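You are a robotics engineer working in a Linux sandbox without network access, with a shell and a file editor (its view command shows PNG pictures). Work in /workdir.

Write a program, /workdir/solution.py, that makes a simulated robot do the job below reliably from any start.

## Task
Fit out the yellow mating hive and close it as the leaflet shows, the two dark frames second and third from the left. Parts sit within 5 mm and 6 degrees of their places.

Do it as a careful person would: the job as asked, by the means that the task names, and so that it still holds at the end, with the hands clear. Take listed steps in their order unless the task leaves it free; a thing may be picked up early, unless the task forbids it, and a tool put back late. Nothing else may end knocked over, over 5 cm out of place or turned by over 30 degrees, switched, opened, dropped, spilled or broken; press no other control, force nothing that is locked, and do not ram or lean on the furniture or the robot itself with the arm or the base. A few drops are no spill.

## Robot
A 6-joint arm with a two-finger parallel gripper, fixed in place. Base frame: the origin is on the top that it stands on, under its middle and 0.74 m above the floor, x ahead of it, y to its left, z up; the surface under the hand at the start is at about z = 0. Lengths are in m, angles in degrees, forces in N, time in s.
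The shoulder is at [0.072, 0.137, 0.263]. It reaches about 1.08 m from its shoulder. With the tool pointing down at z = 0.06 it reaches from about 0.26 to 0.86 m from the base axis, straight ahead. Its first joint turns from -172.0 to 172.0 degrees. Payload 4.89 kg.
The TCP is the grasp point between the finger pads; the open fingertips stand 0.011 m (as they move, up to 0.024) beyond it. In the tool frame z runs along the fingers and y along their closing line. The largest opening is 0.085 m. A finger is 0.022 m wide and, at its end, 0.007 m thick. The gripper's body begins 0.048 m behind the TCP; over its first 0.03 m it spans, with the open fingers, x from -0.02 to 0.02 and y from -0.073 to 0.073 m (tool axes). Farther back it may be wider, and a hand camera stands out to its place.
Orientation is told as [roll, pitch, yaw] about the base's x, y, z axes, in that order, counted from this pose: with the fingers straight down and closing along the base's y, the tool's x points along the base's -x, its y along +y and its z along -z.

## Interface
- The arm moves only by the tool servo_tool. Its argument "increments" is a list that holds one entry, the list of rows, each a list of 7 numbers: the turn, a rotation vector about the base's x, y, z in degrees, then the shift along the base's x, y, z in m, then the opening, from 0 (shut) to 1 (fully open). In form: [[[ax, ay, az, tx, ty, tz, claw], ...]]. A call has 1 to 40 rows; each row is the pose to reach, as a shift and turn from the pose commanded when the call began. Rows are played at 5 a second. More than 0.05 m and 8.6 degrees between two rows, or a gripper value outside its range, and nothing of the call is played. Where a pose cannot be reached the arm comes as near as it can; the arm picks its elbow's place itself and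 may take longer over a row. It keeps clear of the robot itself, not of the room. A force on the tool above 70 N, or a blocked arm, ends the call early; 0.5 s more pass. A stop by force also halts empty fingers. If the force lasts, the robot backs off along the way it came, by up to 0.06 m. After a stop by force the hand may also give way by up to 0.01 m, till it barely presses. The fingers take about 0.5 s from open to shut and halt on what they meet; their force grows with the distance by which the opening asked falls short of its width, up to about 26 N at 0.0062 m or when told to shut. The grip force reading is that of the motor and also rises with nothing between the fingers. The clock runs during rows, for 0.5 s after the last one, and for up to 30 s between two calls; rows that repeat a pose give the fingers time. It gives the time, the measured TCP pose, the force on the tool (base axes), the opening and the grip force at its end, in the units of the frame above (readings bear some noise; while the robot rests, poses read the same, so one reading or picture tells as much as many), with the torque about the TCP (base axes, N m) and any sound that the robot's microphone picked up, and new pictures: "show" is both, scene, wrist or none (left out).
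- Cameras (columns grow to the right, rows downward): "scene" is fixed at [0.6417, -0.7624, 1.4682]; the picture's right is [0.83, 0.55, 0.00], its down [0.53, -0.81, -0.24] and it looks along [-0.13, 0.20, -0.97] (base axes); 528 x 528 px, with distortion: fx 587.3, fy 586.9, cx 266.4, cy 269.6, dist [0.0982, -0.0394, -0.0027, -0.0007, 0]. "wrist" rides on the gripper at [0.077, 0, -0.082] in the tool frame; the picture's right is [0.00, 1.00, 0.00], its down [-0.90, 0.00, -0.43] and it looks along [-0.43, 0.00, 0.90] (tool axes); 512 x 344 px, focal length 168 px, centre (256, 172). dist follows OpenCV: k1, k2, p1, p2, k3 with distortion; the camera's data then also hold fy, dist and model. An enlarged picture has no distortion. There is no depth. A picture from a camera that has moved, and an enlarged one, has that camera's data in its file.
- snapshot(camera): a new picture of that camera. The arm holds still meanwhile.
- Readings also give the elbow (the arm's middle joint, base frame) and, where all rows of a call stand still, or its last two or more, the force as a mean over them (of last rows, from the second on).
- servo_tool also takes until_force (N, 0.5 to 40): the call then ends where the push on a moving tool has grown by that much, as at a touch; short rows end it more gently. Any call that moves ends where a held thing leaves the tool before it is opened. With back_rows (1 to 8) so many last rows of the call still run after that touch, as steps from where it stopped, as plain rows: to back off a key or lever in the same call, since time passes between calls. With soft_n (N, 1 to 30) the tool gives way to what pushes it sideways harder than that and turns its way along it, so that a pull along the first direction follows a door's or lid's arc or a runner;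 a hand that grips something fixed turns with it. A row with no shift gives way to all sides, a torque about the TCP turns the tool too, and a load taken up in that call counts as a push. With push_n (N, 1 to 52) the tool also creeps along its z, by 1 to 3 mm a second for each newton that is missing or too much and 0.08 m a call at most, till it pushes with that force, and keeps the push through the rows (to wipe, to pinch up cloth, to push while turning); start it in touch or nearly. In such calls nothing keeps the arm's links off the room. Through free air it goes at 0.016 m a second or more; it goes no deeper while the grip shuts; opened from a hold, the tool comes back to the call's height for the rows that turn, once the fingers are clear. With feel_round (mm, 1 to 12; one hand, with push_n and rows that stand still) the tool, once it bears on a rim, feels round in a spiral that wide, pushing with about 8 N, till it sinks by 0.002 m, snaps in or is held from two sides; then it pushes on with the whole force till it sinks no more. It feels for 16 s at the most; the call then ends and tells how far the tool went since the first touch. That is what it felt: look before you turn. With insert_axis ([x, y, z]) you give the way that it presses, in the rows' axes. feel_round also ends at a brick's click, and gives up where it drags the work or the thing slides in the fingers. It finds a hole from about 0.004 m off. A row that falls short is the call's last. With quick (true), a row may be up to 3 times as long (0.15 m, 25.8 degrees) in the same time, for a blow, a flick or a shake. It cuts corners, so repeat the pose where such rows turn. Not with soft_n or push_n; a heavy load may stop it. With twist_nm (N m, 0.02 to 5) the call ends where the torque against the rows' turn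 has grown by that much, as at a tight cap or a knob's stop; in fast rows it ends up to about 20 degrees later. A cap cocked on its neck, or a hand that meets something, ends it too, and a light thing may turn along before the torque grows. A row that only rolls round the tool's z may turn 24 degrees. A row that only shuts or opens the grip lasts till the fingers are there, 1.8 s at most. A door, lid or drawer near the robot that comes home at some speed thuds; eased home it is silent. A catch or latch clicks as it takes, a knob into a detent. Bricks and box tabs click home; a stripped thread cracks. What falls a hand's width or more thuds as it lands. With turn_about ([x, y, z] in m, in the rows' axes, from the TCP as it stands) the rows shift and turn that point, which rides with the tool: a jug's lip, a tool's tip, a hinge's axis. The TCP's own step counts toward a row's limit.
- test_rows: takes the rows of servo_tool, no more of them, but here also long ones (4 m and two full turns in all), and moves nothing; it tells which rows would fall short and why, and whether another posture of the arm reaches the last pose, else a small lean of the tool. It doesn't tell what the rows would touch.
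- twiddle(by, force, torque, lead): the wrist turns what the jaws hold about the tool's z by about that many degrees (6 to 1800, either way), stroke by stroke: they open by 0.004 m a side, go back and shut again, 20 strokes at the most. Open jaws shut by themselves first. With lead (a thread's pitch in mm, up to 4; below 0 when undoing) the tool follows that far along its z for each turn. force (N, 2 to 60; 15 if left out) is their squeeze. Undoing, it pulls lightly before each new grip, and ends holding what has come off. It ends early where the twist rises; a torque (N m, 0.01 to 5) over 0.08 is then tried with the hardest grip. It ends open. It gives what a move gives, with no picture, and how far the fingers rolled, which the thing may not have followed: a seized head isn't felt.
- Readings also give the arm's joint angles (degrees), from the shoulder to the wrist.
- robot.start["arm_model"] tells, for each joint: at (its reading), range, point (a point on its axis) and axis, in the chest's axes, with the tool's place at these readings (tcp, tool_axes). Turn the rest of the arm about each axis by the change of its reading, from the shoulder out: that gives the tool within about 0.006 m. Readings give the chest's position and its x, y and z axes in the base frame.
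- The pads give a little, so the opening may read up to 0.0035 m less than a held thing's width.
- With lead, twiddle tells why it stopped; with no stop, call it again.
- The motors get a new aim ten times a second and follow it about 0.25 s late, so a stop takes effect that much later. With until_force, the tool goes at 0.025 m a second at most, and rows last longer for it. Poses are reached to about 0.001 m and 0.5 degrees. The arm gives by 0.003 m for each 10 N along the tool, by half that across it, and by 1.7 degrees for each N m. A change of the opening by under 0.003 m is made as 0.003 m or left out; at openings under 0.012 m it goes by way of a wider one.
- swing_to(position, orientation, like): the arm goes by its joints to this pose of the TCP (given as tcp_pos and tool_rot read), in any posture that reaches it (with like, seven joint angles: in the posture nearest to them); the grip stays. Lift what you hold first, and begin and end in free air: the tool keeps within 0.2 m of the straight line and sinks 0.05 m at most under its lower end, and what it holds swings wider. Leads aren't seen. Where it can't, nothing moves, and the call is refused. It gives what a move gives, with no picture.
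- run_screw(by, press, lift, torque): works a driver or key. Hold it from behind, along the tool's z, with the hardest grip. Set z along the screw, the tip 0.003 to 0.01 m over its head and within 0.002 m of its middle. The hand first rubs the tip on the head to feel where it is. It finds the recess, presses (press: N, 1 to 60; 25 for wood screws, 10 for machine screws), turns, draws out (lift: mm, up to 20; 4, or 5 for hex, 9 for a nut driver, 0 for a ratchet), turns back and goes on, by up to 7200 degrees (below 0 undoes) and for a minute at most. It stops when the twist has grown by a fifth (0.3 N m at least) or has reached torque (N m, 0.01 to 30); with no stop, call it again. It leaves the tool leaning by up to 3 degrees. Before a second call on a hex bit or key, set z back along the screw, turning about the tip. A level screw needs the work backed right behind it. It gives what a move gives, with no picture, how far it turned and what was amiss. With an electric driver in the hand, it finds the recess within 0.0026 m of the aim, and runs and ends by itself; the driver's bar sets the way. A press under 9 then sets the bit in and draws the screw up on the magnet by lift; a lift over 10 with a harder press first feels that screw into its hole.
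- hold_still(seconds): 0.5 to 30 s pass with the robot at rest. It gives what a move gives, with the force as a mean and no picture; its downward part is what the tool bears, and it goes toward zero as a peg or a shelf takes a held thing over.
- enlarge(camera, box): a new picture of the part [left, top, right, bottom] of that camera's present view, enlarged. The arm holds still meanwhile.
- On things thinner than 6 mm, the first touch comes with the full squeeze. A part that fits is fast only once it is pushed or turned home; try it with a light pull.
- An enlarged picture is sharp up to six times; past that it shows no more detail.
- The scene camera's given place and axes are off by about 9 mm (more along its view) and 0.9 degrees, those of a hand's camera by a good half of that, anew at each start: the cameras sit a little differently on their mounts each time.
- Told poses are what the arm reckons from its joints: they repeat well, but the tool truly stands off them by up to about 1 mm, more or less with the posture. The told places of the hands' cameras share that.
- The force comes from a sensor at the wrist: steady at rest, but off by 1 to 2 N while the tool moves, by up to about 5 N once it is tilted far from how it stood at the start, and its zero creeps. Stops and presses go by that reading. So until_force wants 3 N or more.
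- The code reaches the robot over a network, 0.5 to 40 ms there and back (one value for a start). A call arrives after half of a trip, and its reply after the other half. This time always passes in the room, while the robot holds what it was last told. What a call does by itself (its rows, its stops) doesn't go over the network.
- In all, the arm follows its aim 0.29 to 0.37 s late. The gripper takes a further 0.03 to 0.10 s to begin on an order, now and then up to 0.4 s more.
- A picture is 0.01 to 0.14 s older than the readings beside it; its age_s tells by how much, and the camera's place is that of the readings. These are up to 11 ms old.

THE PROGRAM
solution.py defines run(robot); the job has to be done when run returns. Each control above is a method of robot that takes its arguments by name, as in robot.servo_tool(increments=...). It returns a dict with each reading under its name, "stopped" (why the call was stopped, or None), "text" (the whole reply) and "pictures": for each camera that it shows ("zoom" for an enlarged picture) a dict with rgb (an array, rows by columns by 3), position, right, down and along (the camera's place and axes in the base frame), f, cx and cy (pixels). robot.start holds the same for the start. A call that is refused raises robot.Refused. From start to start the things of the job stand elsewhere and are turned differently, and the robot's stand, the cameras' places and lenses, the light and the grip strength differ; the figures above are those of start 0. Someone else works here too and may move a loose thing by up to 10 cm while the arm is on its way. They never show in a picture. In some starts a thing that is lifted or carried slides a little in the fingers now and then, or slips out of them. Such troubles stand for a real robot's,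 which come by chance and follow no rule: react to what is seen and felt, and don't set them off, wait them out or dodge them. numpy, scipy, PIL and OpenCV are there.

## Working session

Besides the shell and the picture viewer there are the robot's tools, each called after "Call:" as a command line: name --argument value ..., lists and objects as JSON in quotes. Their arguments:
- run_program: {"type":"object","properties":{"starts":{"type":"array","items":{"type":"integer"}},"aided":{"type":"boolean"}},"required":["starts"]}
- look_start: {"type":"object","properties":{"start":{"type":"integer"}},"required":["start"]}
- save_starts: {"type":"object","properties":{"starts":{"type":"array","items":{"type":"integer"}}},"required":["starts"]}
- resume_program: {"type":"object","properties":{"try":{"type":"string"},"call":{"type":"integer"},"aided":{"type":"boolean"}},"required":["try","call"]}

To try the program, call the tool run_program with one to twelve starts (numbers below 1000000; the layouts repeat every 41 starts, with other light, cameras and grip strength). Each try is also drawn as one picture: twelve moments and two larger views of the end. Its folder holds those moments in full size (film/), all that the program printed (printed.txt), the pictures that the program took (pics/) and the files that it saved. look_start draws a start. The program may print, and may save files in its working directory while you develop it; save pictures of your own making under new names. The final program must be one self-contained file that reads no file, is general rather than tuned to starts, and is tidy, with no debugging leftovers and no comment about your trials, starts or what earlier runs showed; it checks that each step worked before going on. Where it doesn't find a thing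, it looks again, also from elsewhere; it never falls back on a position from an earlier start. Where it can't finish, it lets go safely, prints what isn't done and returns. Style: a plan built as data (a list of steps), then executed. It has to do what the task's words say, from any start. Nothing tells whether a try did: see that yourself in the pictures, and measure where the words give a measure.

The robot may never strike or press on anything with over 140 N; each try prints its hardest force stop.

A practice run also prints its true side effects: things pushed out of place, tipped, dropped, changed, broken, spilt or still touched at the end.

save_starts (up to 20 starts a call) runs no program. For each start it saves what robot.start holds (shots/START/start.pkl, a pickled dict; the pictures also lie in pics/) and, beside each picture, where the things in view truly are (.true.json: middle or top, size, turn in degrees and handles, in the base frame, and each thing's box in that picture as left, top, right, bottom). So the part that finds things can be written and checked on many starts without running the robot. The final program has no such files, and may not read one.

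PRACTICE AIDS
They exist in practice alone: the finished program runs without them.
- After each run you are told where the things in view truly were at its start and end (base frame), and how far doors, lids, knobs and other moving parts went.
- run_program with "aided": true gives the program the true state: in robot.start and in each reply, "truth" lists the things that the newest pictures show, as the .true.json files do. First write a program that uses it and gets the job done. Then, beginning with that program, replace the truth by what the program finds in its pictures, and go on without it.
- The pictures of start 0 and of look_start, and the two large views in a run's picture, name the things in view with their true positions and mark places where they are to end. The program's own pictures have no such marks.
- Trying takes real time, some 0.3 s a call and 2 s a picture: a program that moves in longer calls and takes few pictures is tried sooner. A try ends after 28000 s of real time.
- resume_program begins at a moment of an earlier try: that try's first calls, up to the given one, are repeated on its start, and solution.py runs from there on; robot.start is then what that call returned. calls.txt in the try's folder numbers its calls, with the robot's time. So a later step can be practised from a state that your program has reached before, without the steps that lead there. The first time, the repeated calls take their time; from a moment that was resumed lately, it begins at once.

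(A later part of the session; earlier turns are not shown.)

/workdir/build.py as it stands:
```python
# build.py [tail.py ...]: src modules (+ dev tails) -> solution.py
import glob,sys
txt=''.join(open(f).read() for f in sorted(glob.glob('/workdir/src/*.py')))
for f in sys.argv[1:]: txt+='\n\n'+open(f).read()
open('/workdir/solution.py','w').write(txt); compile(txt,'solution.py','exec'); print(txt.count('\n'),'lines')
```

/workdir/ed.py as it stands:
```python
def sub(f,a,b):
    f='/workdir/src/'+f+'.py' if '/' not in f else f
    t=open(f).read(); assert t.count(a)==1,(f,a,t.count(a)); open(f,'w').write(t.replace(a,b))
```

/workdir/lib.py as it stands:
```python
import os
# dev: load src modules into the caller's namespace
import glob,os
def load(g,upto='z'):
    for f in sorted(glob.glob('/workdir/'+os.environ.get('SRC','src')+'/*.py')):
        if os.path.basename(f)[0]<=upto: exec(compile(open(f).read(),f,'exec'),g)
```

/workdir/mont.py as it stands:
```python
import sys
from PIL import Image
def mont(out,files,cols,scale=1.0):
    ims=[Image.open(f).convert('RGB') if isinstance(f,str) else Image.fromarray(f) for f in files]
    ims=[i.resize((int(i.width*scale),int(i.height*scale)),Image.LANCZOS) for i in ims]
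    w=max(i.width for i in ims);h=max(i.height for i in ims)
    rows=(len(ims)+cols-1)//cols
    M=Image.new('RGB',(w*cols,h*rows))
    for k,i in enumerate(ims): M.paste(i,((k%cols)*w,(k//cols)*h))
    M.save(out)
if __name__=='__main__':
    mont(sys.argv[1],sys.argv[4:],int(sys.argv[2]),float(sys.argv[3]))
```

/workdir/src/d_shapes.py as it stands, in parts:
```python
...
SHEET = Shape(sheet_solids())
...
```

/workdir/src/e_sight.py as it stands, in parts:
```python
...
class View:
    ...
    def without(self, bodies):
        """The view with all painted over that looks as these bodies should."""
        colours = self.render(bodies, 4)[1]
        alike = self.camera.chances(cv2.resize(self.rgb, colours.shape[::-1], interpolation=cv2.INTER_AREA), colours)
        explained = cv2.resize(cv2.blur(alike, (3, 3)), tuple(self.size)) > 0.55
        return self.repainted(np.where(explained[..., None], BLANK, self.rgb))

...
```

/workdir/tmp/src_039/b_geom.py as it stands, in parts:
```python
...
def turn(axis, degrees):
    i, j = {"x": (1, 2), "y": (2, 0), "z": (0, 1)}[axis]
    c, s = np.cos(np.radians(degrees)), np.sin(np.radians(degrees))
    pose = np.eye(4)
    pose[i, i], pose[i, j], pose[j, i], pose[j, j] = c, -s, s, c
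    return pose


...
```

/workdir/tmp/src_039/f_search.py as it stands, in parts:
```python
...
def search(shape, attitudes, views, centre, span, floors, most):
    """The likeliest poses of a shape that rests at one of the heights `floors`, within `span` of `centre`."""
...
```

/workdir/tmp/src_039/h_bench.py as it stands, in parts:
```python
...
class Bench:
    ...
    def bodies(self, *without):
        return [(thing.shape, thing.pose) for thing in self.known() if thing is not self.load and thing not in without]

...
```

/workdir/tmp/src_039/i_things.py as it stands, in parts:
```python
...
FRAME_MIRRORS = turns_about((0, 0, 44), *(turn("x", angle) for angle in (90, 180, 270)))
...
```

```bash
cd /workdir && cat src/l_hands.py src/m_leaflet.py src/z_main.py
```

```text
# ---------------------------------------------------------------- taking and setting down

TOUCH = 4.0
# Where a part catches: shifts in mm, across and along the closing line, and a swing about it.
NUDGES = [(0, 0, 0), (0, 0, 0), (2.5, 0, 0), (-2.5, 0, 0), (0, 0, 4), (0, 0, -4), (0, 2, 0), (0, -2, 0)]


def go_to(bench, tool):
    joints = joints_for(tool)
    if joints is None or not bench.travel(joints):
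        raise Trouble("no free way was found for the arm")


def holds(bench, width):
    return max(width - 0.005, 0.001) < bench.arm.width < width + 0.003


def take(bench, thing, transfer):
    """Look once more from just above, reach in by feel, shut the fingers and lift."""
    arm, grip, planned = bench.arm, transfer.grip, thing.pose
    arm.opening = transfer.opening
    thing.tried_grips.append((planned @ grip.pose)[:3, 2])
    go_to(bench, backed_off(planned @ grip.pose)[-1])
    if not recognise(bench, thing, [bench.picture(thing.corners(0.03))]):
        raise Trouble(f"the {thing.name} is not where it was")
    distance, angle = thing.error(planned)
    if distance > 0.006 or angle > 6:
        thing.tried_grips.pop()
        raise Trouble(f"the {thing.name} has moved")
    tool = nearest_twin(thing, thing.pose, planned) @ grip.pose
    stopped = arm.follow(backed_off(tool)[::-4], 0.022, until_force=TOUCH)
    if stopped and np.linalg.norm((arm.pose - tool)[:3, 3]) > 0.003:
        raise Trouble(f"the hand met something on its way to the {thing.name}")
    arm.set_fingers(0)
    if not holds(bench, grip.width):
        raise Trouble(f"the fingers missed the {thing.name}")
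    bench.load, bench.load_pose, bench.load_width = thing, inverse(grip.pose), grip.width
    if arm.move(shift(z=transfer.rise) @ arm.pose, 0.022, until_force=12) or not holds(bench, grip.width):
        raise Trouble(f"the {thing.name} did not come up")


def nearest_twin(thing, pose, like):
    """The pose, turned as near to `like` as the thing's symmetry allows."""
    if thing.kind.turns > 2:
        return pose @ turn("z", heading((inverse(pose) @ like)[:3, 0]))
    return min(thing.twins(pose), key=lambda twin: np.linalg.norm(rotation_between(twin, like)))


def study_load(bench, views):
    """See how the part sits between the fingers. It may have slid down, and the lopsided slide may have swung."""
    tool, load = bench.arm.pose, bench.load
    leeway = (0.3, 0.3, 0.6, 0.1, 1.0 if load.shape is SLIDE else 0.1, 0.1)
    best, *slid = [fit(load.shape, shift(z=-sag) @ tool @ bench.load_pose, views, leeway, 0.002, bench.bodies(), tool)
                   for sag in (0, 0.004, 0.008)]
    best = preferred(best, best_of(slid), 1.1)
    if best.quality > 0.3 * load.kind.plain:
        bench.load_pose = inverse(tool) @ best.pose


def line_up(bench, spot):
    """Hold the load over the spot, and see both in the same pictures."""
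    arm, load = bench.arm, bench.load
    for _ in range(4):
        hover = spot.poses()[0] @ inverse(bench.load_pose)
        go_to(bench, vantage(bench, hover, spot.base))
        here = apply(arm.pose @ bench.load_pose, load.shape.corners)
        views = [bench.picture(np.vstack([here, apply(spot.goal, load.shape.corners)]))]
        if spot.base is not None:
            views.append(bench.picture(bench.hive.corners(0.01)))
        study_load(bench, views)
        if spot.base is not None:
            if not recognise(bench, bench.hive, views):
                raise Trouble("the hive is not where it was")
            if spot.base is not bench.hive:
                spot.base.pose = judge(bench, spot.base, spot.base.pose, views, 0.002).pose
        better = spot.poses()[0] @ inverse(bench.load_pose)
        if np.linalg.norm((better - hover)[:3, 3]) < 0.006 and np.linalg.norm(rotation_between(better, hover)) < 4:
            return
    raise Trouble(f"the {load.name} could not be lined up")


def vantage(bench, hover, base):
    """The hover pose, or one beside it if the load would hide the hive."""
    if base is None or bench.load.shape.radius < 0.1 or joints_for(hover) is None:
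        return hover
    room, rim = Room(bench.bodies()), apply(bench.hive.pose, HIVE.wire[HIVE.wire[:, 2] > 0.09][::5])
    options = [shift(*apply(turn("z", azimuth), (aside, 0, 0.05))) @ hover
               for aside in (0.12, 0.16, 0.2, 0.25) for azimuth in range(0, 360, 30)]
    options.sort(key=lambda tool: np.linalg.norm((tool - hover)[:3, 3]) - min(bench.sight_of(rim, tool), 0.7) / 2)
    return next((tool for tool in options if joints_for(tool) is not None
                 and np.abs(joints_for(tool) - joints_for(hover)).max() < 60
                 and room.lets_turn(bench.arm.joints[0], joints_for(tool)[0])
                 and room.clearance(joints_for(tool), bench.carried()) > 0.02), hover)


def set_down(bench, transfer, nudges=NUDGES):
    """Lower the load by feel till it sits on its spot; where it catches, lift it and line it up anew."""
    arm, thing, spot = bench.arm, bench.load, transfer.spot
    for across, along, swing in nudges:
        line_up(bench, spot)
        grip = Grip(inverse(bench.load_pose), bench.load_width, 0)
        cost, drop = place_cost(bench, Room(bench.bodies()), grip, spot)
        if cost == np.inf and np.linalg.norm((grip.pose - transfer.grip.pose)[:3, 3]) > 0.003:
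            raise Trouble(f"the {thing.name} has shifted too far in the hand")
        drop = drop if cost < np.inf else transfer.drop
        tools = [pose @ grip.pose @ turn("y", swing) for pose in spot.poses(drop)]
        aside = apply(turn("z", heading(tools[-1][:3, 1]) - 90), (across, along, 0)) * MM
        tools = [shift(*aside) @ tool for tool in tools[:-1]] + [shift(*aside / 2) @ tools[-1]]
        if np.linalg.norm((arm.pose - tools[0])[:3, 3]) > 0.012:
            go_to(bench, tools[0])
        stopped = (arm.follow([*tools[:-1], shift(z=0.006) @ tools[-1]], 0.012, until_force=TOUCH)
                   or arm.move(shift(z=0 if drop else -0.003) @ tools[-1], 0.006, until_force=TOUCH))
        if not holds(bench, bench.load_width):
            raise Trouble(f"the {thing.name} slipped out")
        if not stopped or arm.pose[2, 3] - tools[-1][2, 3] < 0.003:
            let_go(bench)
            thing.pose = spot.goal
            return
        arm.follow([tool for tool in tools[::-1] if tool[2, 3] > arm.pose[2, 3]] or tools[:1], 0.03)
    raise Trouble(f"the {thing.name} would not go into its place")


def let_go(bench):
    """Open the fingers and draw back. A finger under a frame's lug first slides off its end, so as not to drag it."""
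    arm, thing, tool = bench.arm, bench.load, inverse(bench.load_pose)
    thing.pose, bench.load = arm.pose @ bench.load_pose, None
    arm.set_fingers(bench.load_width + LET_GO)
    if thing.name in HANGING and abs(tool[2, 1]) > 0.9 and thing.pose[2, 2] > 0.5:
        arm.move(shift(*np.copysign(0.018, tool[1, 3]) * thing.pose[:3, 1]) @ arm.pose, 0.015, until_force=TOUCH)
    back_away(bench)


def back_away(bench):
    """Draw the hand back along its fingers, or upward where that is out of reach."""
    arm = bench.arm
    ways = [backed_off(arm.pose)[-1], shift(z=STAND_OFF) @ arm.pose, shift(z=STAND_OFF / 2) @ arm.pose]
    arm.move(next((tool for tool in ways if joints_for(tool) is not None), arm.pose), 0.025, until_force=8)


def put_aside(bench):
    """Set the load down where it came from or at another safe place; failing that, lower it by feel where it is."""
    arm, thing = bench.arm, bench.load
    room, grip = Room(bench.bodies()), Grip(inverse(bench.load_pose), bench.load_width, 0)
    spots = rests(bench, thing) + free_spots(bench, thing, thing.kind.lying, 2)
    if lowest(thing.shape, thing.pose) < thing.kind.floor + 0.015:
        spots.insert(0, Spot(None, thing.pose, [(0, 0, 100)]))
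    rated = ((spot, *place_cost(bench, room, grip, spot)) for spot in spots)
    for spot, cost, drop in itertools.islice((option for option in rated if option[1] < 6), 3):
        with contextlib.suppress(Trouble):
            return set_down(bench, Transfer(cost, grip, None, None, spot, drop), NUDGES[:2])
        if not holds(bench, bench.load_width):
            return None
    arm.move(shift(z=-lowest(thing.shape, arm.pose @ bench.load_pose)) @ arm.pose, 0.015, until_force=TOUCH)
    return let_go(bench)


def recover(bench):
    """After trouble: put down what is still held, note where it fell if it is not, and get the hand clear."""
    arm = bench.arm
    if bench.load is not None and holds(bench, bench.load_width):
        put_aside(bench)
    if bench.load is not None:
        thing, pose = bench.load, arm.pose @ bench.load_pose
        thing.pose, bench.load = shift(z=thing.kind.floor - lowest(thing.shape, pose)) @ pose, None
    elif arm.opening < arm.width:
        arm.set_fingers(arm.width + LET_GO)
    if Room(bench.bodies()).clearance(arm.joints, bench.carried()) < 0.02:
        back_away(bench)


def sits_well(bench, thing, tolerance):
    """Check in the pictures that a part that was let go is on its spot, within so many mm and degrees."""
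    spot, views = thing.spot, [bench.picture(thing.corners(0.03))]
    for last in (False, True):
        match = judge(bench, thing, spot.goal, views, 0.004, level=True)
        thing.pose = match.pose
        distance, angle = thing.error(spot.goal)
        if match.quality > (0.4 if last else 0.65) and distance < tolerance * MM and angle < tolerance + 1:
            return True
        if not last:
            views += bench.look_at(np.vstack([thing.corners(), bench.hive.corners()]), 2, bench.things, views)
            recognise(bench, bench.hive, views[1:])
    return False


def look_hive_over(bench):
    """A feeder or crown board that has been knocked out of its place counts as loose again, with what it holds."""
    views = locate(bench, bench.hive, 3)
    for taker in [thing for thing in bench.riders(bench.hive) if thing.name in TAKERS][:1]:
        if recognise(bench, taker, views, span=0.04):
            distance, angle = taker.error(taker.spot.goal)
            if distance < 0.005 and angle < 5:
                bench.seat(taker)
            else:
                print(f"The {taker.name} has been knocked out of its place.")
                bench.unseat([thing for thing in bench.called if taker in (thing, thing.spot.base)])


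def advance(bench, thing, tolerance):
    """Make one move that brings a part nearer to its spot, and seat it once it is there."""
    if thing.error(thing.spot.goal)[0] < 0.006 and sits_well(bench, thing, tolerance):
        bench.seat(thing)
        return
    carried, transfer = next_transfer(bench, thing, thing.spot)
    if carried is not thing:
        locate(bench, carried)
    take(bench, carried, transfer)
    set_down(bench, transfer)
    if carried is thing and transfer.spot.way is thing.spot.way and sits_well(bench, thing, 4):
        bench.seat(thing)


def fit_in(bench):
    """Bring the parts that are due to their spots, trying again after trouble."""
    troubles, tries = [], itertools.count()
    while bench.due():
        if next(tries) == 12:
            raise Trouble(f"the {bench.due()[0].name} does not stay in its place")
        try:
            if troubles:
                look_hive_over(bench)
                look_round(bench, bench.due()[-1])
            for thing in bench.due()[::-1]:
                locate(bench, thing, 2 + (thing.shape is SLIDE))
            advance(bench, bench.due()[0], min(6, 4 + len(troubles)))
        except Trouble as trouble:
            recover(bench)
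            troubles.append(str(trouble))
            if troubles.count(str(trouble)) == 4:
                raise
            print(f"Trying again: {trouble}.")


def install(bench, name, base, *place):
    """Bring the handiest part of that name to its place."""
    spot = Spot(bench.first(base), *place)
    loose = [thing for thing in bench.loose() if thing.name == name]
    costs = [getattr(len(loose) > 1 and best_transfer(bench, one, one.pose, [spot]), "cost", np.inf) for one in loose]
    bench.called.append(loose[np.argmin(costs)])
    bench.called[-1].spot = spot
    fit_in(bench)


def inspect(bench):
    look_hive_over(bench)
    fit_in(bench)


# ---------------------------------------------------------------- the leaflet, which stands in the shoulder's sweep

def arm_space(bench):
    """Capsules that the shoulder and the upper arm fill, as the arm turns and reaches for the parts."""
    parts = [thing.middle - HUB for thing in bench.loose() + [bench.hive]]
    leftmost = max(heading(part) - np.degrees(np.arcsin(SIDE_STEP / np.hypot(*part[:2]))) for part in parts)
    return ([limbs([base, 0, 90, 90, 90, 0])[0] for base in range(-60, 31, 5)]
            + [limbs([leftmost + 2, lift, 30, 90, 90, 0])[1] for lift in (50, 70)])


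def arm_room(space, pose):
    """The clearance of a leaflet in this pose from that space."""
    corner = apply(pose, SHEET.wire[(SHEET.wire[:, 0] < 0) & (SHEET.wire[:, 2] > 0.18)])
    return min(capsule_gap(corner, *capsule) for capsule in space)


def roomier_stance(bench, space):
    """The nearest pose out of the arm's way that the leaflet can be carried to; failing that, the roomiest."""
    leaflet, room = bench.leaflet, Room(bench.bodies(bench.leaflet))
    least = min(0.005, room.gap_to(LEAFLET, leaflet.pose, table=False) - 0.001)

    def pose_at(x, y, yaw, share=1.0):
        return leaflet.pose @ shift(share * x, share * y) @ turn("z", share * yaw)

    def cost(option):
        return np.hypot(*option[:2]) + abs(option[2]) / 1000 - 15 * min(arm_room(space, pose_at(*option)), 0.012)

    options = itertools.product(np.arange(-0.01, 0.13, 0.005), np.arange(-0.03, 0.101, 0.01), range(-24, 9, 4))
    for option in sorted(options, key=cost):
        if all(room.gap_to(LEAFLET, shift(z=lift) @ pose_at(*option, share), table=False) > least - slack
               for share, lift, slack in ((1, 0, 0), (0.25, 0.01, 0.003), (0.5, 0.01, 0.003), (0.75, 0.01, 0.003))):
            return pose_at(*option)
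    return leaflet.pose


def carry_leaflet(bench, target):
    """Lift the leaflet a little by its top edge and stand it at the target."""
    arm, leaflet = bench.arm, bench.leaflet
    room = Room(bench.bodies(leaflet))
    usable = [grip for grip in leaflet.kind.grips
              if within_reach(bench, Room(bench.bodies()), backed_off(leaflet.pose @ grip.pose)[::4])
              and within_reach(bench, room, [target @ grip.pose, leaflet.pose @ grip.pose])]
    if not usable:
        raise Trouble("the leaflet is out of reach")
    tools = [leaflet.pose @ grip.pose for grip in usable]
    grip = usable[np.argmin([slant_cost(tool) + abs(joints_for(tool)[5]) / 300 for tool in tools])]
    arm.opening = 0.04
    go_to(bench, backed_off(leaflet.pose @ grip.pose)[-1])
    arm.move(leaflet.pose @ grip.pose, 0.022, until_force=TOUCH)
    arm.set_fingers(0)
    if holds(bench, grip.width):
        grip = grip._replace(pose=inverse(leaflet.pose) @ arm.pose)
        arm.move(shift(z=0.01) @ arm.pose, 0.02)
        arm.move(shift(z=0.01) @ target @ grip.pose, 0.02, until_force=TOUCH + 1)
        arm.move(shift(z=(target @ grip.pose - arm.pose)[2, 3]) @ arm.pose, 0.01)
        leaflet.pose = arm.pose @ inverse(grip.pose)
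    arm.set_fingers(0.04)
    back_away(bench)
    locate(bench, leaflet)


def ease_past(bench, *bases):
    """Turn the arm's base slowly to these angles, if the shoulder cannot keep clear of the leaflet on the way."""
    if not Room(bench.bodies()).lets_turn(bench.arm.joints[0], bases[0]):
        print("The shoulder has to ease past the leaflet.")
        bench.travel(upright(bench.arm.joints))
        for base in bases:
            bench.arm.swing(np.linspace(bench.arm.joints, [base, *bench.arm.joints[1:]], 60), 0.04)
        locate(bench, bench.leaflet)


def make_room(bench):
    """Stand the leaflet back as little as lets the arm pass."""
    leaflet = bench.leaflet
    if leaflet.pose is None:
        return
    bench.leaflet_home, space = leaflet.pose, arm_space(bench)
    ease_past(bench, 45)
    locate(bench, leaflet)
    for _ in range(3):
        present = arm_room(space, leaflet.pose)
        target = leaflet.pose if present > 0.005 else roomier_stance(bench, space)
        if arm_room(space, target) < present + 0.003:
            break
        carry_leaflet(bench, target)
    ease_past(bench, -60, 45)


def restore_leaflet(bench):
    for _ in range(3):
        if bench.leaflet_home is None:
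            return
        distance, angle = bench.leaflet.error(bench.leaflet_home)
        if distance < 0.025 and angle < 18:
            return
        locate(bench, bench.leaflet)
        carry_leaflet(bench, bench.leaflet_home)


def stand_clear(bench):
    bench.arm.opening = FULL_OPENING
    bench.travel(upright(bench.arm.joints))


# ---------------------------------------------------------------- the plan

def hang(name, notch):
    return install, name, "hive", at(notch, 0, RIM_Z - KINDS[name].shape.solids[0][:, 2].min() / MM), [(0, 0, 100)], 4


# Each step: what it does, the function, and its arguments. A part's place is given as the thing that
# takes it, the pose in that thing's frame and the way there; see Spot.
PLAN = [
    ("find the hive and its parts", survey),
    ("make room for the arm", make_room),
    ("take stock", take_stock),
    ("put the entrance slide in its guides", install, "entrance slide",
     "hive", at(ENTRANCE_X, -63.6, FLOOR_Z), [(0, -12, 100), (0, -10, 48), (0, -0.4, 42)], 14),
    ("stand the feeder at the right end", install, "feeder",
     "hive", at(FEEDER_X, 0, FLOOR_Z), [(0, 0, 118)]),
    ("put a candy block in the feeder's front half", install, "candy block",
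     "feeder", at(0.5, -26, 4), [(0, 0, 115)], 6, -3.3),
    ("put a candy block in the feeder's back half", install, "candy block",
     "feeder", at(0.5, 26, 4), [(0, 0, 115)], 6, -3.3),
    ("see that the feeder has kept its place", inspect),
    ("hang the excluder beside the feeder", *hang("excluder", EXCLUDER_NOTCH)),
    ("hang a dark frame second from the left", *hang("dark frame", NOTCHES[1])),
    ("hang a dark frame third from the left", *hang("dark frame", NOTCHES[2])),
    ("hang a pale frame first from the left", *hang("pale frame", NOTCHES[0])),
    ("hang a pale frame fourth from the left", *hang("pale frame", NOTCHES[3])),
    ("hang a pale frame fifth from the left", *hang("pale frame", NOTCHES[4])),
    ("lay the crown board on, its big hole over the feeder", install, "crown board",
     "hive", at(0, 0, LEDGE_Z + 0.7), [(0, 0, 25)]),
    ("put the cork in the big hole", install, "cork",
     "crown board", at(BIG_HOLE_X, 0, 2), [(0, 0, 18)]),
    ("hang the queen cage in the small hole", install, "queen cage",
     "crown board", at(SMALL_HOLE_X, 0, -36), [(0, 0, 54)]),
    ("put the roof on", install, "roof",
     "hive", at(0, 0, 98.5), [(0, 0, 50)]),
]
TIDY_UP = [
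    ("put down what is still held", recover),
    ("put the leaflet back", restore_leaflet),
    ("take the hand clear", stand_clear),
]


def execute(bench, steps):
    """Take the steps in their order, up to one that fails."""
    for number, (_, action, *arguments) in enumerate(steps):
        try:
            action(bench, *arguments)
        except Exception as trouble:
            print(f"Stopped: {trouble}. Not done: {'; '.join(step[0] for step in steps[number:])}.")
            return False
    return True


def run(robot):
    bench = Bench(robot)
    if all([execute(bench, PLAN)] + [execute(bench, [step]) for step in TIDY_UP]):
        print("The hive is fitted out and closed.")
```

```bash
cd /workdir && cat src/g_arm.py
```

```text
# ---------------------------------------------------------------- the arm

HUB = np.array([0.06, 0.0, 0.263])
UPPER_ARM, FOREARM, SIDE_STEP, WRIST_STEP, TOOL_LENGTH = 0.425, 0.392, 0.134, 0.1, 0.242
JOINT_LIMITS = np.array([(-165, 165), (-28, 105), (16, 158), (-55, 260), (20, 160), (-170, 170)]).T
POST_TURN = -95  # beyond this turn of the base, the arm comes near the post on its stand
FELL_SHORT = "out of reach"
DOWN = turn("y", 180)
CAMERA_IN_TOOL = shift(0.077, 0, -0.082) @ turn("y", -25.5) @ turn("z", 90)


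def arm_frames(joints):
    """The frames of the shoulder, elbow, wrist, wrist centre and tool."""
    shoulder = shift(*HUB) @ turn("z", joints[0])
    elbow = shoulder @ turn("y", joints[1]) @ shift(z=UPPER_ARM)
    wrist = elbow @ turn("y", joints[2]) @ shift(z=FOREARM) @ turn("y", -joints[3])
    centre = wrist @ shift(WRIST_STEP, SIDE_STEP)
    tool = centre @ turn("x", 90 - joints[4]) @ turn("z", -joints[5]) @ DOWN @ shift(z=TOOL_LENGTH)
    return shoulder, elbow, wrist, centre, tool


def tool_pose(joints):
    return arm_frames(joints)[-1]


def joints_for(tool):
    """The joint angles that give this pose of the tool, or None."""
    centre = tool[:3, 3] - TOOL_LENGTH * tool[:3, 2] - HUB
    radius = np.hypot(*centre[:2])
    if radius < SIDE_STEP + 0.05:
        return None
    base = heading(centre) - np.degrees(np.arcsin(SIDE_STEP / radius))
    axes = turn("z", -base) @ tool @ DOWN
    pitch, lean, roll = np.arctan2(axes[0, 2], axes[2, 2]), -np.arcsin(axes[1, 2]), np.arctan2(axes[1, 0], axes[1, 1])
    out = np.sqrt(radius ** 2 - SIDE_STEP ** 2) - WRIST_STEP * np.cos(pitch)
    up = centre[2] + WRIST_STEP * np.sin(pitch)
    bend = np.arccos(np.clip((out ** 2 + up ** 2 - UPPER_ARM ** 2 - FOREARM ** 2) / (2 * UPPER_ARM * FOREARM), -1, 1))
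    lift = np.arctan2(out, up) - np.arctan2(FOREARM * np.sin(bend), UPPER_ARM + FOREARM * np.cos(bend))
    joints = np.array([base, *np.degrees([lift, bend, lift + bend - pitch, np.pi / 2 - lean, -roll])])
    return joints if ((joints > JOINT_LIMITS[0]) & (joints < JOINT_LIMITS[1])).all() else None


def limbs(joints):
    """The arm as capsules (end, end, radius): shoulder, upper arm, elbow, forearm (two) and wrist (three)."""
    shoulder, elbow, wrist, centre, tool = arm_frames(joints)
    forearm = elbow @ turn("y", joints[2])
    ends = [(shoulder, (0, 0.06, 0), shoulder, (0, 0.158, 0), 0.064),
            (shoulder, (0, 0.138, 0), elbow, (0, 0.138, 0), 0.062),
            (elbow, (0, 0.138, 0), elbow, (0, 0.007, 0), 0.082),
            (elbow, (0, 0.007, 0), wrist, (0, 0.007, 0), 0.05),
            (forearm, (0, 0.007, FOREARM - 0.1), forearm, (0, 0.007, FOREARM - 0.035), 0.074),
            (wrist, (0, -0.035, 0), wrist, (0, 0.15, 0), 0.048),
            (centre, (-0.12, 0, 0), centre, (0.02, 0, 0), 0.05),
            (tool, (0, 0, -0.27), tool, (0, 0, -0.17), 0.05)]
    return [(apply(a, at_a), apply(b, at_b), radius) for a, at_a, b, at_b, radius in ends]


def upright(joints):
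    """Joint angles with the same turn of base and wrist, and the hand high over the table."""
    return np.array([joints[0], 0, 80, 80, 90, joints[5]])


def raised(joints, carried, height):
    """Joint angles at which the hand and its load are at least that high: straight up, where the arm reaches."""
    tool = tool_pose(joints)
    lack = max(0.0, height - min(lowest(shape, tool @ pose) for shape, pose in carried))
    above = joints_for(shift(z=lack) @ tool)
    if above is not None and np.abs(above - joints).max() < 60:
        return above
    return joints - np.array([0, 1, 0, 1, 0, 0]) * np.degrees(lack / np.hypot(*(tool[:2, 3] - HUB[:2])))


def climb(joints, carried, height):
    return [joints] + [raised(joints, carried, level) for level in np.arange(height, 0, -0.04)[::-1]]


def capsule_gap(points, start, end, radius):
    run = end - start
    along = np.clip((points - start) @ run / (run @ run), 0, 1)
    return np.sqrt(((points - start - along[:, None] * run) ** 2).sum(1).min()) - radius


class Room:
    """The (shape, pose) bodies that are to be kept clear of, with the table and the robot's stand."""

    ENOUGH = 0.03

    def __init__(self, bodies):
        self.bodies, self.sweeps = list(bodies) + FIXTURES, {}
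        self.wires = [apply(pose, shape.wire) for shape, pose in self.bodies]
        self.lows, self.highs = (np.array([end(wire, axis=0) for wire in self.wires]) for end in (np.min, np.max))

    def near(self, points, reach):
        return np.flatnonzero(((points.min(0) - reach < self.highs) & (points.max(0) + reach > self.lows)).all(1))

    def gap_to(self, shape, pose, enough=ENOUGH, table=True):
        corners = apply(pose, shape.corners)
        gaps = [gap(shape, pose, *self.bodies[i], enough) for i in self.near(corners, enough)]
        return min(gaps + [enough] + [corners[:, 2].min()] * table)

    def gap_to_arm(self, joints, carried=()):
        """The clearance of the limbs beyond the shoulder from the bodies, each other and what the wrist carries."""
        tool, capsules = tool_pose(joints), limbs(joints)
        least = min(self.ENOUGH, capsule_gap(np.linspace(*capsules[-2][:2], 8), *capsules[1]) - 0.057)
        for number, (start, end, radius) in enumerate(capsules[1:]):
            wires = [self.wires[i] for i in self.near(np.array([start, end]), radius + self.ENOUGH)
                     if number > 0 or self.bodies[i][0] is not STAND]
            wires += [apply(tool @ pose, shape.wire[::3]) for shape, pose in carried if number in (0, 2)]
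            gaps = [capsule_gap(wire, start, end, radius) for wire in wires]
            least = min(least, min(start[2], end[2]) - radius, *gaps)
        return least

    def gap_to_shoulder(self, base):
        if base not in self.sweeps:
            shoulder = limbs([base, 0, 90, 90, 90, 0])[0]
            self.sweeps[base] = min([self.ENOUGH] + [capsule_gap(wire, *shoulder) for wire in self.wires[:-1]])
        return self.sweeps[base]

    def lets_turn(self, start, goal):
        """Whether the base can turn from one angle to the other without its shoulder sweeping anything."""
        least = min(-0.007, self.gap_to_shoulder(round(start)) - 0.0005)
        bases = np.linspace(start, goal, int(abs(goal - start) / 4) + 2)
        return all(self.gap_to_shoulder(round(base)) > least for base in bases)

    def clearance(self, joints, carried):
        """The clearance of the whole robot; that of the big limbs counts threefold."""
        tool = tool_pose(joints)
        return min(3 * self.gap_to_arm(joints, carried), *(self.gap_to(shape, tool @ pose) for shape, pose in carried))

    def route(self, start, goal, carried):
        """Joint angles to pass through on a free way from start to goal, or None. Long ways pass over the parts."""
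        short = np.linalg.norm((tool_pose(start) - tool_pose(goal))[:3, 3]) < 0.06
        halves = [[climb(end, carried, height) for end in (start, goal)]
                  for height in (0.0, 0.125, 0.15, 0.19, 0.24, 0.31) if height or short]
        halves += [[climb(end, carried, height) + [upright(end)] for end in (start, goal)] for height in (0.0, 0.15)]
        if min(start[0], goal[0]) < POST_TURN:
            halves += [[half + [[max(half[-1][0], POST_TURN), *half[-1][1:]]] for half in pair] for pair in halves]
        ways = [up + down[::-1] for up, down in halves]
        at_ends = min(self.clearance(end, carried) for end in (start, goal))
        for margin in (min(0.02, at_ends - 0.003), min(0.008, at_ends - 0.005)):
            for way in ways if self.lets_turn(start[0], goal[0]) else ():
                legs = [np.linspace(a, b, int(np.ceil(np.abs(b - a).max() / 3)) + 1)[1:]
                        for a, b in itertools.pairwise(np.array(way))]
                steps = np.vstack([start, *legs])
                if all(self.clearance(joints, carried) > margin for joints in steps):
                    return steps
        return None


class Arm:
    """Moves the robot and keeps its latest readings."""

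    def __init__(self, robot):
        self.robot, self.opening = robot, FULL_OPENING
        self.note(robot.start)

    def call(self, control, **arguments):
        try:
            return getattr(self.robot, control)(**arguments)
        except self.robot.Refused as refusal:
            raise Trouble(f"the robot refused a call ({refusal})") from refusal

    def note(self, reply):
        self.reply, self.width = reply, reply["grip_width"]
        self.pose = shift(*reply["tcp_pos"])
        self.pose[:3, :3] = Rotation.from_euler("xyz", reply["tool_rot"], degrees=True).as_matrix() @ DOWN[:3, :3]
        self.joints = np.delete(reply["joint angles"], 2)
        return reply.get("stopped")

    def play(self, poses, **guards):
        """Pass through the poses, one a row. Tells why the robot stopped on the way, if it did."""
        origin, rows = self.pose, []
        for number, pose in enumerate(poses, 1):
            rows.append([*rotation_between(origin, pose), *(pose - origin)[:3, 3], self.opening / FULL_OPENING])
            if len(rows) == 40 or np.linalg.norm(rows[-1][:3]) > 150 or number == len(poses):
                stopped = self.note(self.call("servo_tool", increments=[np.array(rows).tolist()], **guards))
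                if stopped:
                    return stopped
                if FELL_SHORT in self.reply["text"] and np.linalg.norm((self.pose - pose)[:3, 3]) > 0.003:
                    return FELL_SHORT
                origin, rows = pose, []
        return None

    def follow(self, poses, speed, **guards):
        """Go along a chain of poses, easing in and out."""
        poses = [self.pose] + list(poses)
        lengths = [max(np.linalg.norm((b - a)[:3, 3]), np.linalg.norm(rotation_between(a, b)) / 200, 1e-6)
                   for a, b in zip(poses, poses[1:])]
        marks = np.concatenate([[0], np.cumsum(lengths)])
        count = int(marks[-1] / (speed * 0.2)) + (3 if speed > 0.03 else 1)
        paces = np.minimum(np.minimum(np.arange(1, count + 1), np.arange(count, 0, -1)), 3 if speed > 0.03 else 1)
        at = np.minimum(marks[-1] * np.cumsum(paces) / paces.sum(), marks[-1])
        rows = np.tile(np.eye(4), (count, 1, 1))
        rows[:, :3, :3] = Slerp(marks, Rotation.from_matrix(np.array(poses)[:, :3, :3]))(at).as_matrix()
        rows[:, :3, 3] = np.column_stack([np.interp(at, marks, np.array(poses)[:, axis, 3]) for axis in range(3)])
        return self.play([*rows, rows[-1]], **guards)

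    def move(self, pose, speed=0.08, **guards):
        return self.follow([pose], speed, **guards)

    def swing(self, steps, speed=0.17):
        """Pass through these joint angles. Tells whether the arm reached them all."""
        stopped = self.follow([tool_pose(joints) for joints in steps[1:]] or [self.pose], speed)
        if stopped not in (None, FELL_SHORT):
            raise Trouble(f"the arm was stopped on its way ({stopped})")
        return not stopped

    def set_fingers(self, opening):
        self.opening = float(np.clip(opening, 0, FULL_OPENING))
        return self.play([self.pose] * 3)

    def straighten_wrist(self):
        """Bring the wrist to the posture that joints_for plans with, in short swings that leave the base alone."""
        if self.joints[4] > 0:
            return
        for joints in np.linspace(self.joints, joints_for(self.pose), 6)[1:]:
            pose = tool_pose(joints)
            orientation = Rotation.from_matrix((pose @ DOWN)[:3, :3]).as_euler("xyz", degrees=True)
            self.note(self.call("swing_to", position=pose[:3, 3].tolist(), orientation=orientation.tolist(),
                                like=np.insert(joints, 2, 0).tolist()))
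```

```bash
cd /workdir && cat ed.py dv.py && cat > tmp/e76.py <<'EOF'
from ed import sub
sub('j_find','''    guesses = [guess for shape in [thing.looks] + [SHEET] * (thing is bench.leaflet)
               for guess in search(shape, attitudes, views, centre, span, floors, most)
''','''    unexplained = [view.without(bench.bodies(thing)) for view in views] if fallen else views
    guesses = [guess for shape in [thing.looks] + [SHEET] * (thing is bench.leaflet)
               for guess in search(shape, attitudes, unexplained, centre, span, floors, most)
''')
EOF
PYTHONPATH=. python tmp/e76.py && python build.py && python t65.py 0 1 2 3 4 5 6 7 8 9 10 11
```

```text
def sub(f,a,b):
    f='/workdir/src/'+f+'.py' if '/' not in f else f
    t=open(f).read(); assert t.count(a)==1,(f,a,t.count(a)); open(f,'w').write(t.replace(a,b))
# dev helpers on top of src
import lib,pickle,glob,json,time,sys; lib.load(globals())
from mont import mont
np.set_printoptions(precision=3,suppress=True,linewidth=160)
NAMES={'mating hive body':HIVE,'pale wax frame':PALE_FRAME,'dark comb frame':DARK_FRAME,'bee candy block':CANDY,'entrance slide':SLIDE,'hive feeder':FEEDER,'queen excluder':EXCLUDER,'crown board':CROWN,'queen cage':CAGE,'feed hole cork':CORK,'hive roof':ROOF,'mating hive leaflet':LEAFLET}
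def tpose(t):
    sh=NAMES[t['name']]
    return shift(*t['centre'])@turn('z',t['yaw'])@turn('x',t['tilt'] if 'slide' in t['name'] else 0)@shift(*-sh.middle)
def tool(l):
    T=shift(*l['tcp']); T[:3,:3]=Rotation.from_euler('xyz',l['rot'],degrees=True).as_matrix()@np.diag([-1.,1,-1]); return T
def getviews(s,cam):
    L=pickle.load(open(f'runs/007_start{s}/log.pkl','rb'))
    V=[]
    for l in L[2:]:
        v=View(l['pic'],cam,[(hand(l['width']),tool(l))]); v.tag=l['tag']; v.truth=l['truth']; V.append(v)
    cam.balance(V[:3])
    tr=[t for t in L[0]['truth'] if t['name'] in NAMES]
    for l in L[1:]:
        for n in NAMES:
            a=[t for t in l['truth'] if t['name']==n]
            if len(a)>sum(t['name']==n for t in tr): tr=[t for t in tr if t['name']!=n]+a
    return V,tr
def overlay(v,bodies,k=2,crop=None):
    im=cv2.resize(v.rgb,None,fx=k,fy=k,interpolation=cv2.INTER_CUBIC)
    for i,(sh,T) in enumerate(bodies):
        P=visible_edges(v,sh,T,[b for j,b in enumerate(bodies) if j!=i])[0]
        for q in v.project(apply(T,P)): cv2.circle(im,tuple(np.round(((q+0.5)*k-0.5)*8).astype(int)),7,(0,255,255),-1,cv2.LINE_AA,3)
    return im
def labels(v,bodies,st=2):
    U,W=np.meshgrid(np.arange(0,v.size[0],st),np.arange(0,v.size[1],st)); px=np.column_stack([U.ravel(),W.ravel()])
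    rays=unit(np.column_stack([(px-v.centre)/v.focal,np.ones(len(px))]))@v.pose[:3,:3].T; o=v.pose[:3,3]
    best=np.full(len(px),np.inf); lab=np.full(len(px),-1); who=np.full(len(px),-1); up=np.zeros(len(px))
    for i,(sh,T) in enumerate(list(bodies)+v.foreground):
        near=np.where(np.linalg.norm(np.cross(rays,apply(T,sh.middle)-o),axis=1)<sh.radius)[0]
        for a in range(0,len(near),5000):
            n=near[a:a+5000]; r,f=sh.cast(apply(inverse(T),o),rays[n]@T[:3,:3]); ok=r<best[n]
            best[n[ok]]=r[ok]; lab[n[ok]]=sh.colours[f[ok]]; who[n[ok]]=i; up[n[ok]]=sh.planes[f[ok],:3]@T[2,:3]
    G=o+rays*(-o[2]/np.minimum(rays[:,2],-1e-6))[:,None]
    return lab.reshape(U.shape),who.reshape(U.shape),up.reshape(U.shape),G.reshape(*U.shape,3),v.rgb[::st,::st]
import re
def survey(s,run='011'):
    L,tr=pickle.load(open(f'runs/{run}_start{s}/log.pkl','rb')); cam=Camera(L[0]["pic"])
    V=[View(l['pic'],cam,[(hand(0.085),l['tool']),(STAND,np.eye(4)),(UPPER_LIMB,arm_frames(l['q'])[1])]) for l in L]; cam.balance(V)
    return V,[t for t in tr if t['name'] in NAMES],L
KN={'mating hive body':'hive','pale wax frame':'pale frame','dark comb frame':'dark frame','bee candy block':'candy block','entrance slide':'entrance slide','hive feeder':'feeder','queen excluder':'excluder','crown board':'crown board','queen cage':'queen cage','feed hole cork':'cork','hive roof':'roof','mating hive leaflet':'leaflet'}
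def truth_bench(s):
    st=pickle.load(open(f'shots/{s}/start.pkl','rb'))
    class Rb: start=st
    b=Bench(Rb()); T=json.load(open(glob.glob(f'shots/{s}/pics/*scene.true.json')[0])); T=T if isinstance(T,list) else T['things']
    for t in T:
        if t['name'] in KN:
            th=[x for x in b.things if x.name==KN[t['name']] and x.pose is None][0]; th.pose=tpose(t)
    ex=b.first('excluder').pose; b.first('frame rack').pose=shift(*ex[:2,3])@turn('z',heading(ex[:3,0]))@shift(0.0225)
    # board: guess from the parts that stand on it
    on=[x.middle[:2] for x in b.things if x.name in('feeder','candy block','queen cage','crown board')]
    a=45 if s not in(0,8) else 0
    b.first('parts board').pose=shift(*(np.mean(on,0)+[0.02,0]))@turn('z',a); b.first('parts board').shape=Shape([box("dark", (-149, 149), (-159.6, 159.6), (0, 8))])
    return b
_runs={}; __all__=None; del __all__
def runlog(run):
    if run not in _runs: _runs[run]=pickle.load(open(f'runs/{run}/log.pkl','rb'))
    return _runs[run]
def bench_of(S):
    class Rb: start=dict(pictures=dict(wrist=dict(rgb=np.zeros((344,512,3)),f=S['focal'])),grip_width=S['width'],tcp_pos=[0,0,0],tool_rot=[0,0,0],**{'joint angles':np.insert(S['joints'],2,0)})
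    b=Bench(Rb()); b.arm.pose=S['tool']; b.arm.opening=S['opening']
    for n,p,s in S['things']:
        t=[t for t in b.things if t.name==n and not hasattr(t,'_set')][0]; t._set=1; t.pose,t.seat=p,s
    b.hive.looks=joined([(HIVE,np.eye(4))]+[(t.shape,t.seat) for t in b.things if t.seat is not None])
    b.camera.correction=S['corr'].copy()
    for t,h in zip(b.things,S.get('homes',[])): t.home=h
    for i,st in zip(S.get('called',[]),[s for s in PLAN if s[1].__name__=='install']): b.things[i].spot=Spot(b.first(st[3]),*st[4:]); b.called.append(b.things[i])
    if S['gains'] is not None: b.camera.palette=make_palette(S['gains'])
    b.load=None if S['load'] is None else b.things[S['load']]; b.load_pose,b.load_width=S['load_pose'],S['load_width']; b.leaflet_home=S['home']
    return b
def replay(run,ids):
    """bench at the last of these pictures, and the views"""
    L=runlog(run)[0]; b=bench_of(L[ids[-1]]['state']); V=[]
    for i in ids:
        l=L[i]; S=l['state']; fg=[(hand(S['opening'] if S['load'] is None else max(S['width'],0)),S['tool'])]
        if S['load'] is not None: fg.append((KINDS[S['things'][S['load']][0]].shape,S['tool']@S['load_pose']))
        m=l['mount']; v=View(dict(rgb=cv2.imdecode(l['png'],1),f=l['f'],cx=l['centre'][0]+.5,cy=l['centre'][1]+.5,position=m[:3,3],right=m[:3,0],down=m[:3,1],along=m[:3,2]),b.camera,fg+[(STAND,np.eye(4)),(UPPER_LIMB,arm_frames(S['joints'])[1])])
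        v.truth=l['truth']; v.id=i; V.append(v)
    return b,V
def sheet(ims,cols=3,out='tmp/a.png'):
    ims=list(ims); ims+=[np.zeros_like(ims[0])]*(-len(ims)%cols)
    cv2.imwrite(out,np.vstack([np.hstack(ims[i:i+cols]) for i in range(0,len(ims),cols)])[:,:,::-1])
1999 lines
0 041_start146 dark frame True err 1 [469. -29.   7.] tilt 89 right 1.07 wrong 0.68 9s
1 041_start146 dark frame True err 1 [469. -30.   7.] tilt 89 right 1.08 wrong 0.4 12s
2 041_start146 dark frame True err 1 [469. -30.   6.] tilt 91 right 1.18 wrong 0.83 15s
3 041_start140 dark frame False err 165 [ 440. -182.   60.] tilt 0 right None wrong 0.39 9s
4 041_start140 dark frame True err 1 [354. -49.  10.] tilt 94 right 1.24 wrong 0.72 12s
5 041_start123 dark frame True err 6 [ 189. -337.  108.] tilt 38 right 0.77 wrong 0.75 11s
6 041_start127 dark frame False err 80 [ 543. -121.   60.] tilt 0 right None wrong 0.44 10s
7 041_start127 dark frame True err 42 [ 589. -103.   80.] tilt 0 right 0.21 wrong 0.58 13s
8 041_start133 excluder False err 121 [ 428. -166.   58.] tilt 1 right 0.39 wrong 0.43 9s
9 041_start133 excluder True err 1 [ 547. -169.   35.] tilt 95 right 0.72 wrong 0.59 11s
10 039_start146 pale frame True err 1 [465. -46.  12.] tilt 86 right 1.02 wrong 0.56 12s
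11 039_start146 pale frame False err 1270 [ 425. -493.   42.] tilt 26 right None wrong 0.4 10s
```

View /workdir/tmp/a.png

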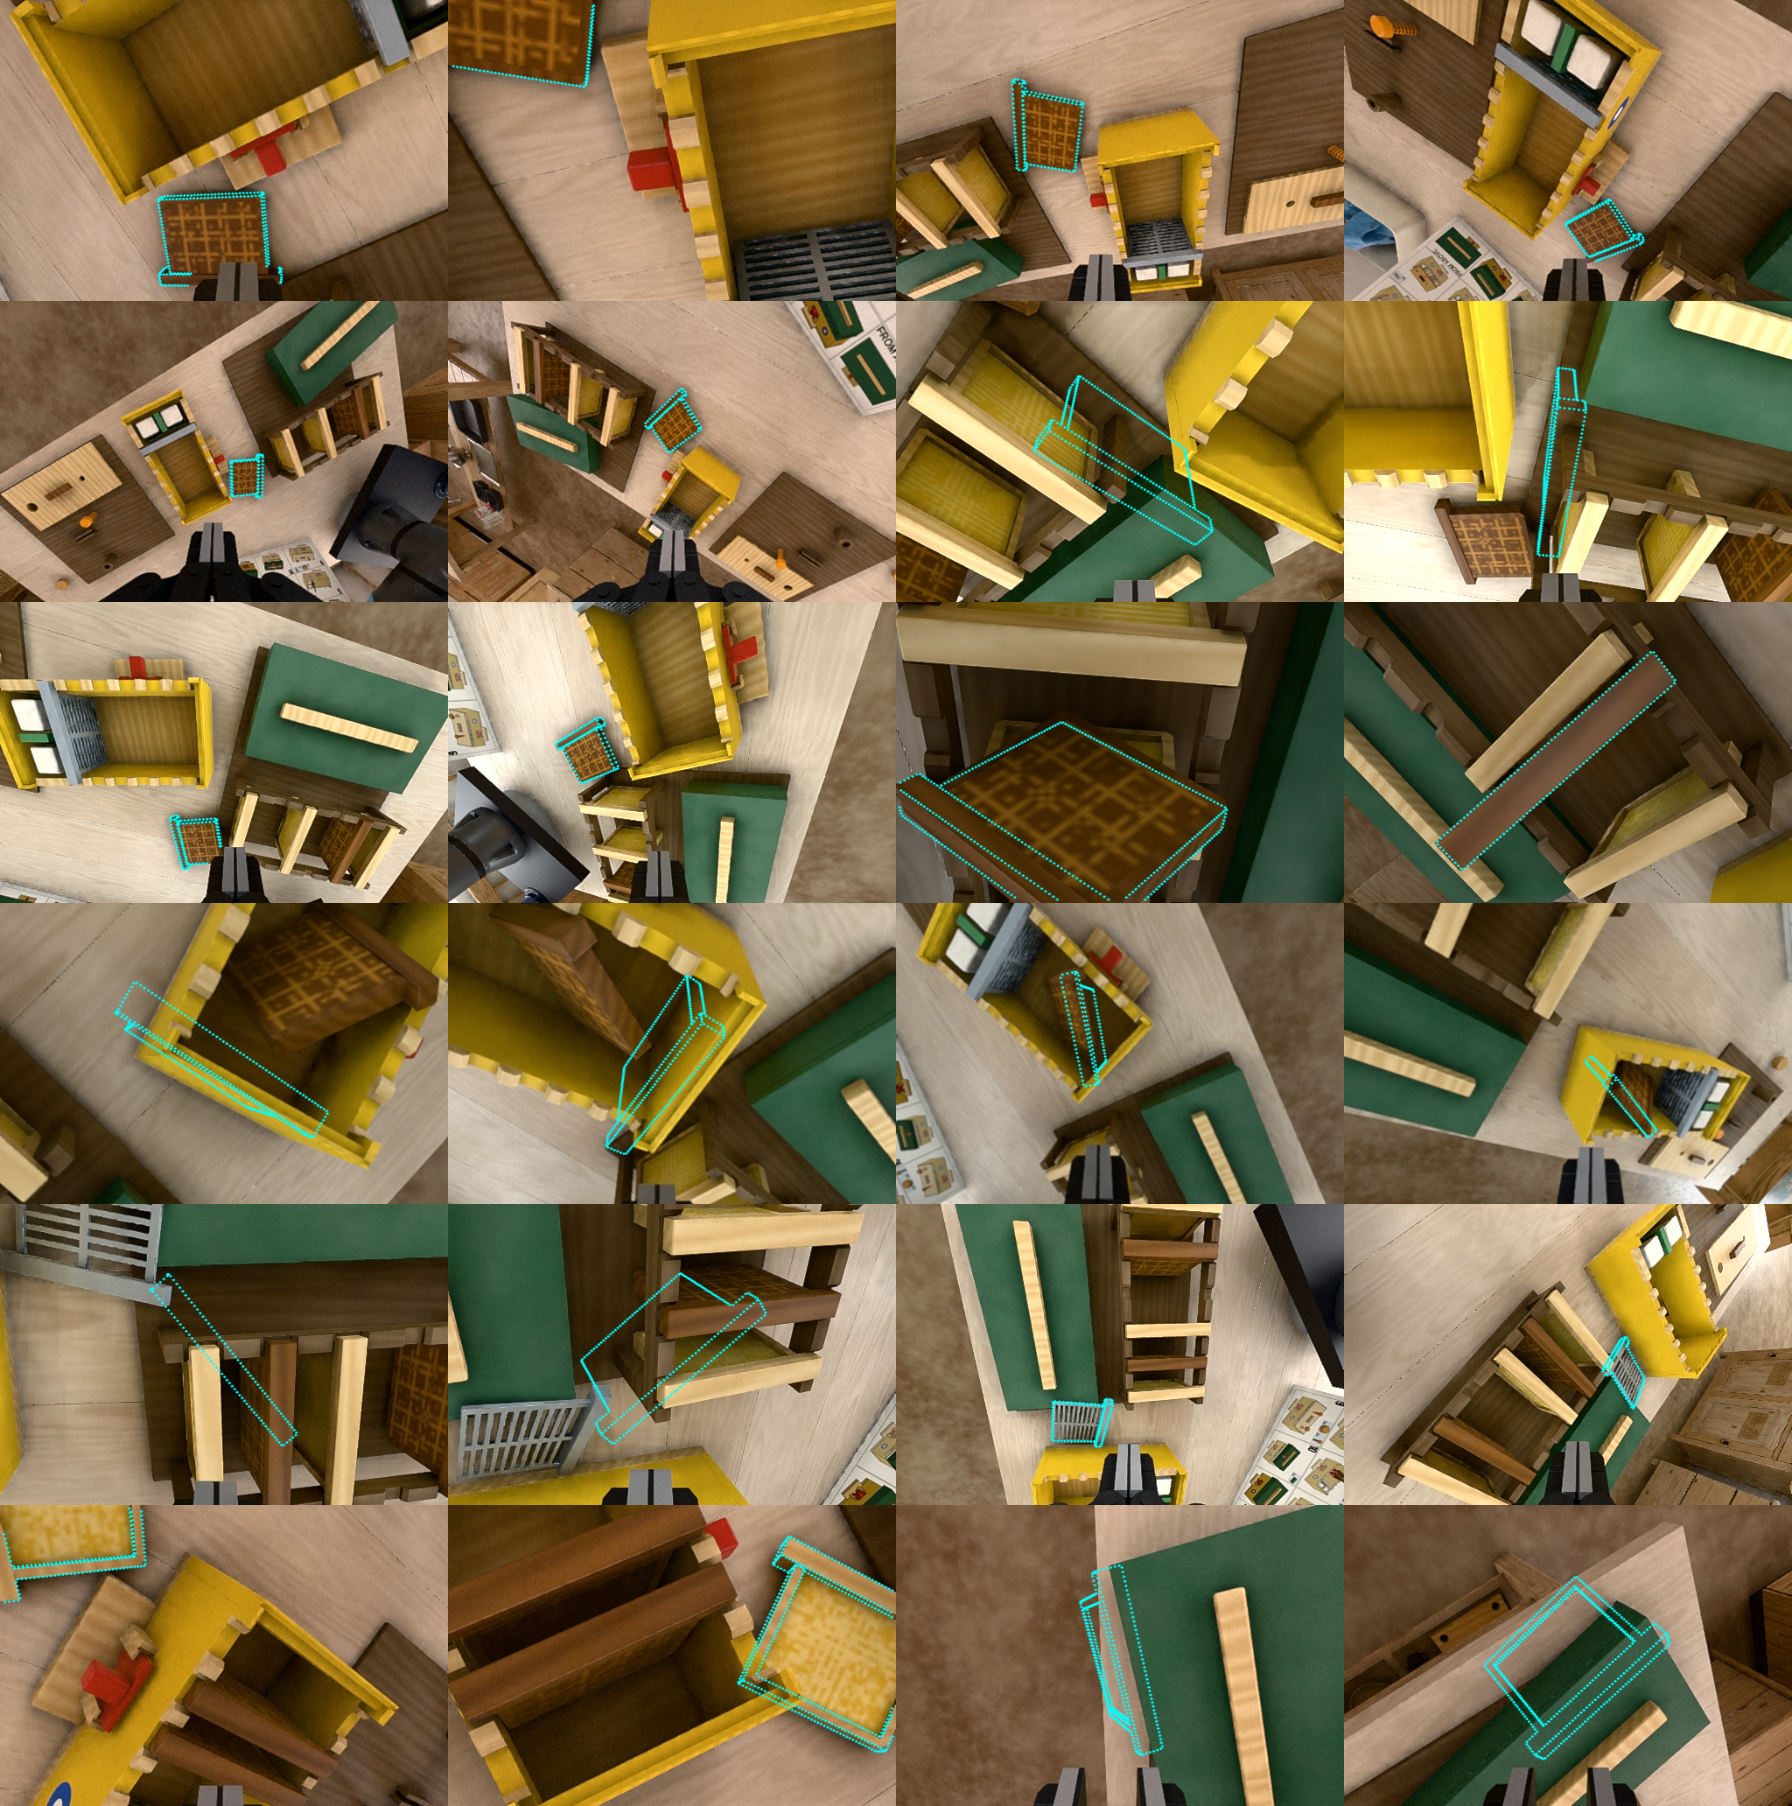

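```bash
cd /workdir && cat > tmp/e77.py <<'EOF'
from ed import sub
sub('j_find','''    return tuple(turn(axis, tilt) for axis in ("x" if kind.turns > 2 else "xy") for tilt in tilts) + (turn("x", 180),)
''','''    plain = [turn(axis, tilt) for axis in ("x" if kind.turns > 2 else "xy") for tilt in tilts]
    askew = [turn("y", tilt) @ turn("x", spin) for tilt in (20, 45) for spin in (-60, -30, 30, 60)]
    return (*plain, turn("x", 180), *askew * (kind.mirrors is FRAME_MIRRORS))
''')
EOF
PYTHONPATH=. python tmp/e77.py && python build.py && python t65.py 5 6 7 8 9 3 11
```

```text
2001 lines
5 041_start123 dark frame True err 1 [ 194. -337.  111.] tilt 41 right 1.15 wrong 0.75 14s
6 041_start127 dark frame True err 34 [582. -91.  75.] tilt 62 right 0.18 wrong 0.61 14s
7 041_start127 dark frame True err 13 [597. -74.  73.] tilt 64 right 0.37 wrong 0.67 15s
8 041_start133 excluder False err 121 [ 428. -166.   58.] tilt 1 right 0.39 wrong 0.43 12s
9 041_start133 excluder True err 1 [ 547. -169.   35.] tilt 95 right 0.72 wrong 0.59 16s
3 041_start140 dark frame False err 165 [ 440. -182.   60.] tilt 0 right None wrong 0.39 13s
11 039_start146 pale frame False err 1270 [ 425. -493.   42.] tilt 26 right None wrong 0.4 13s
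```

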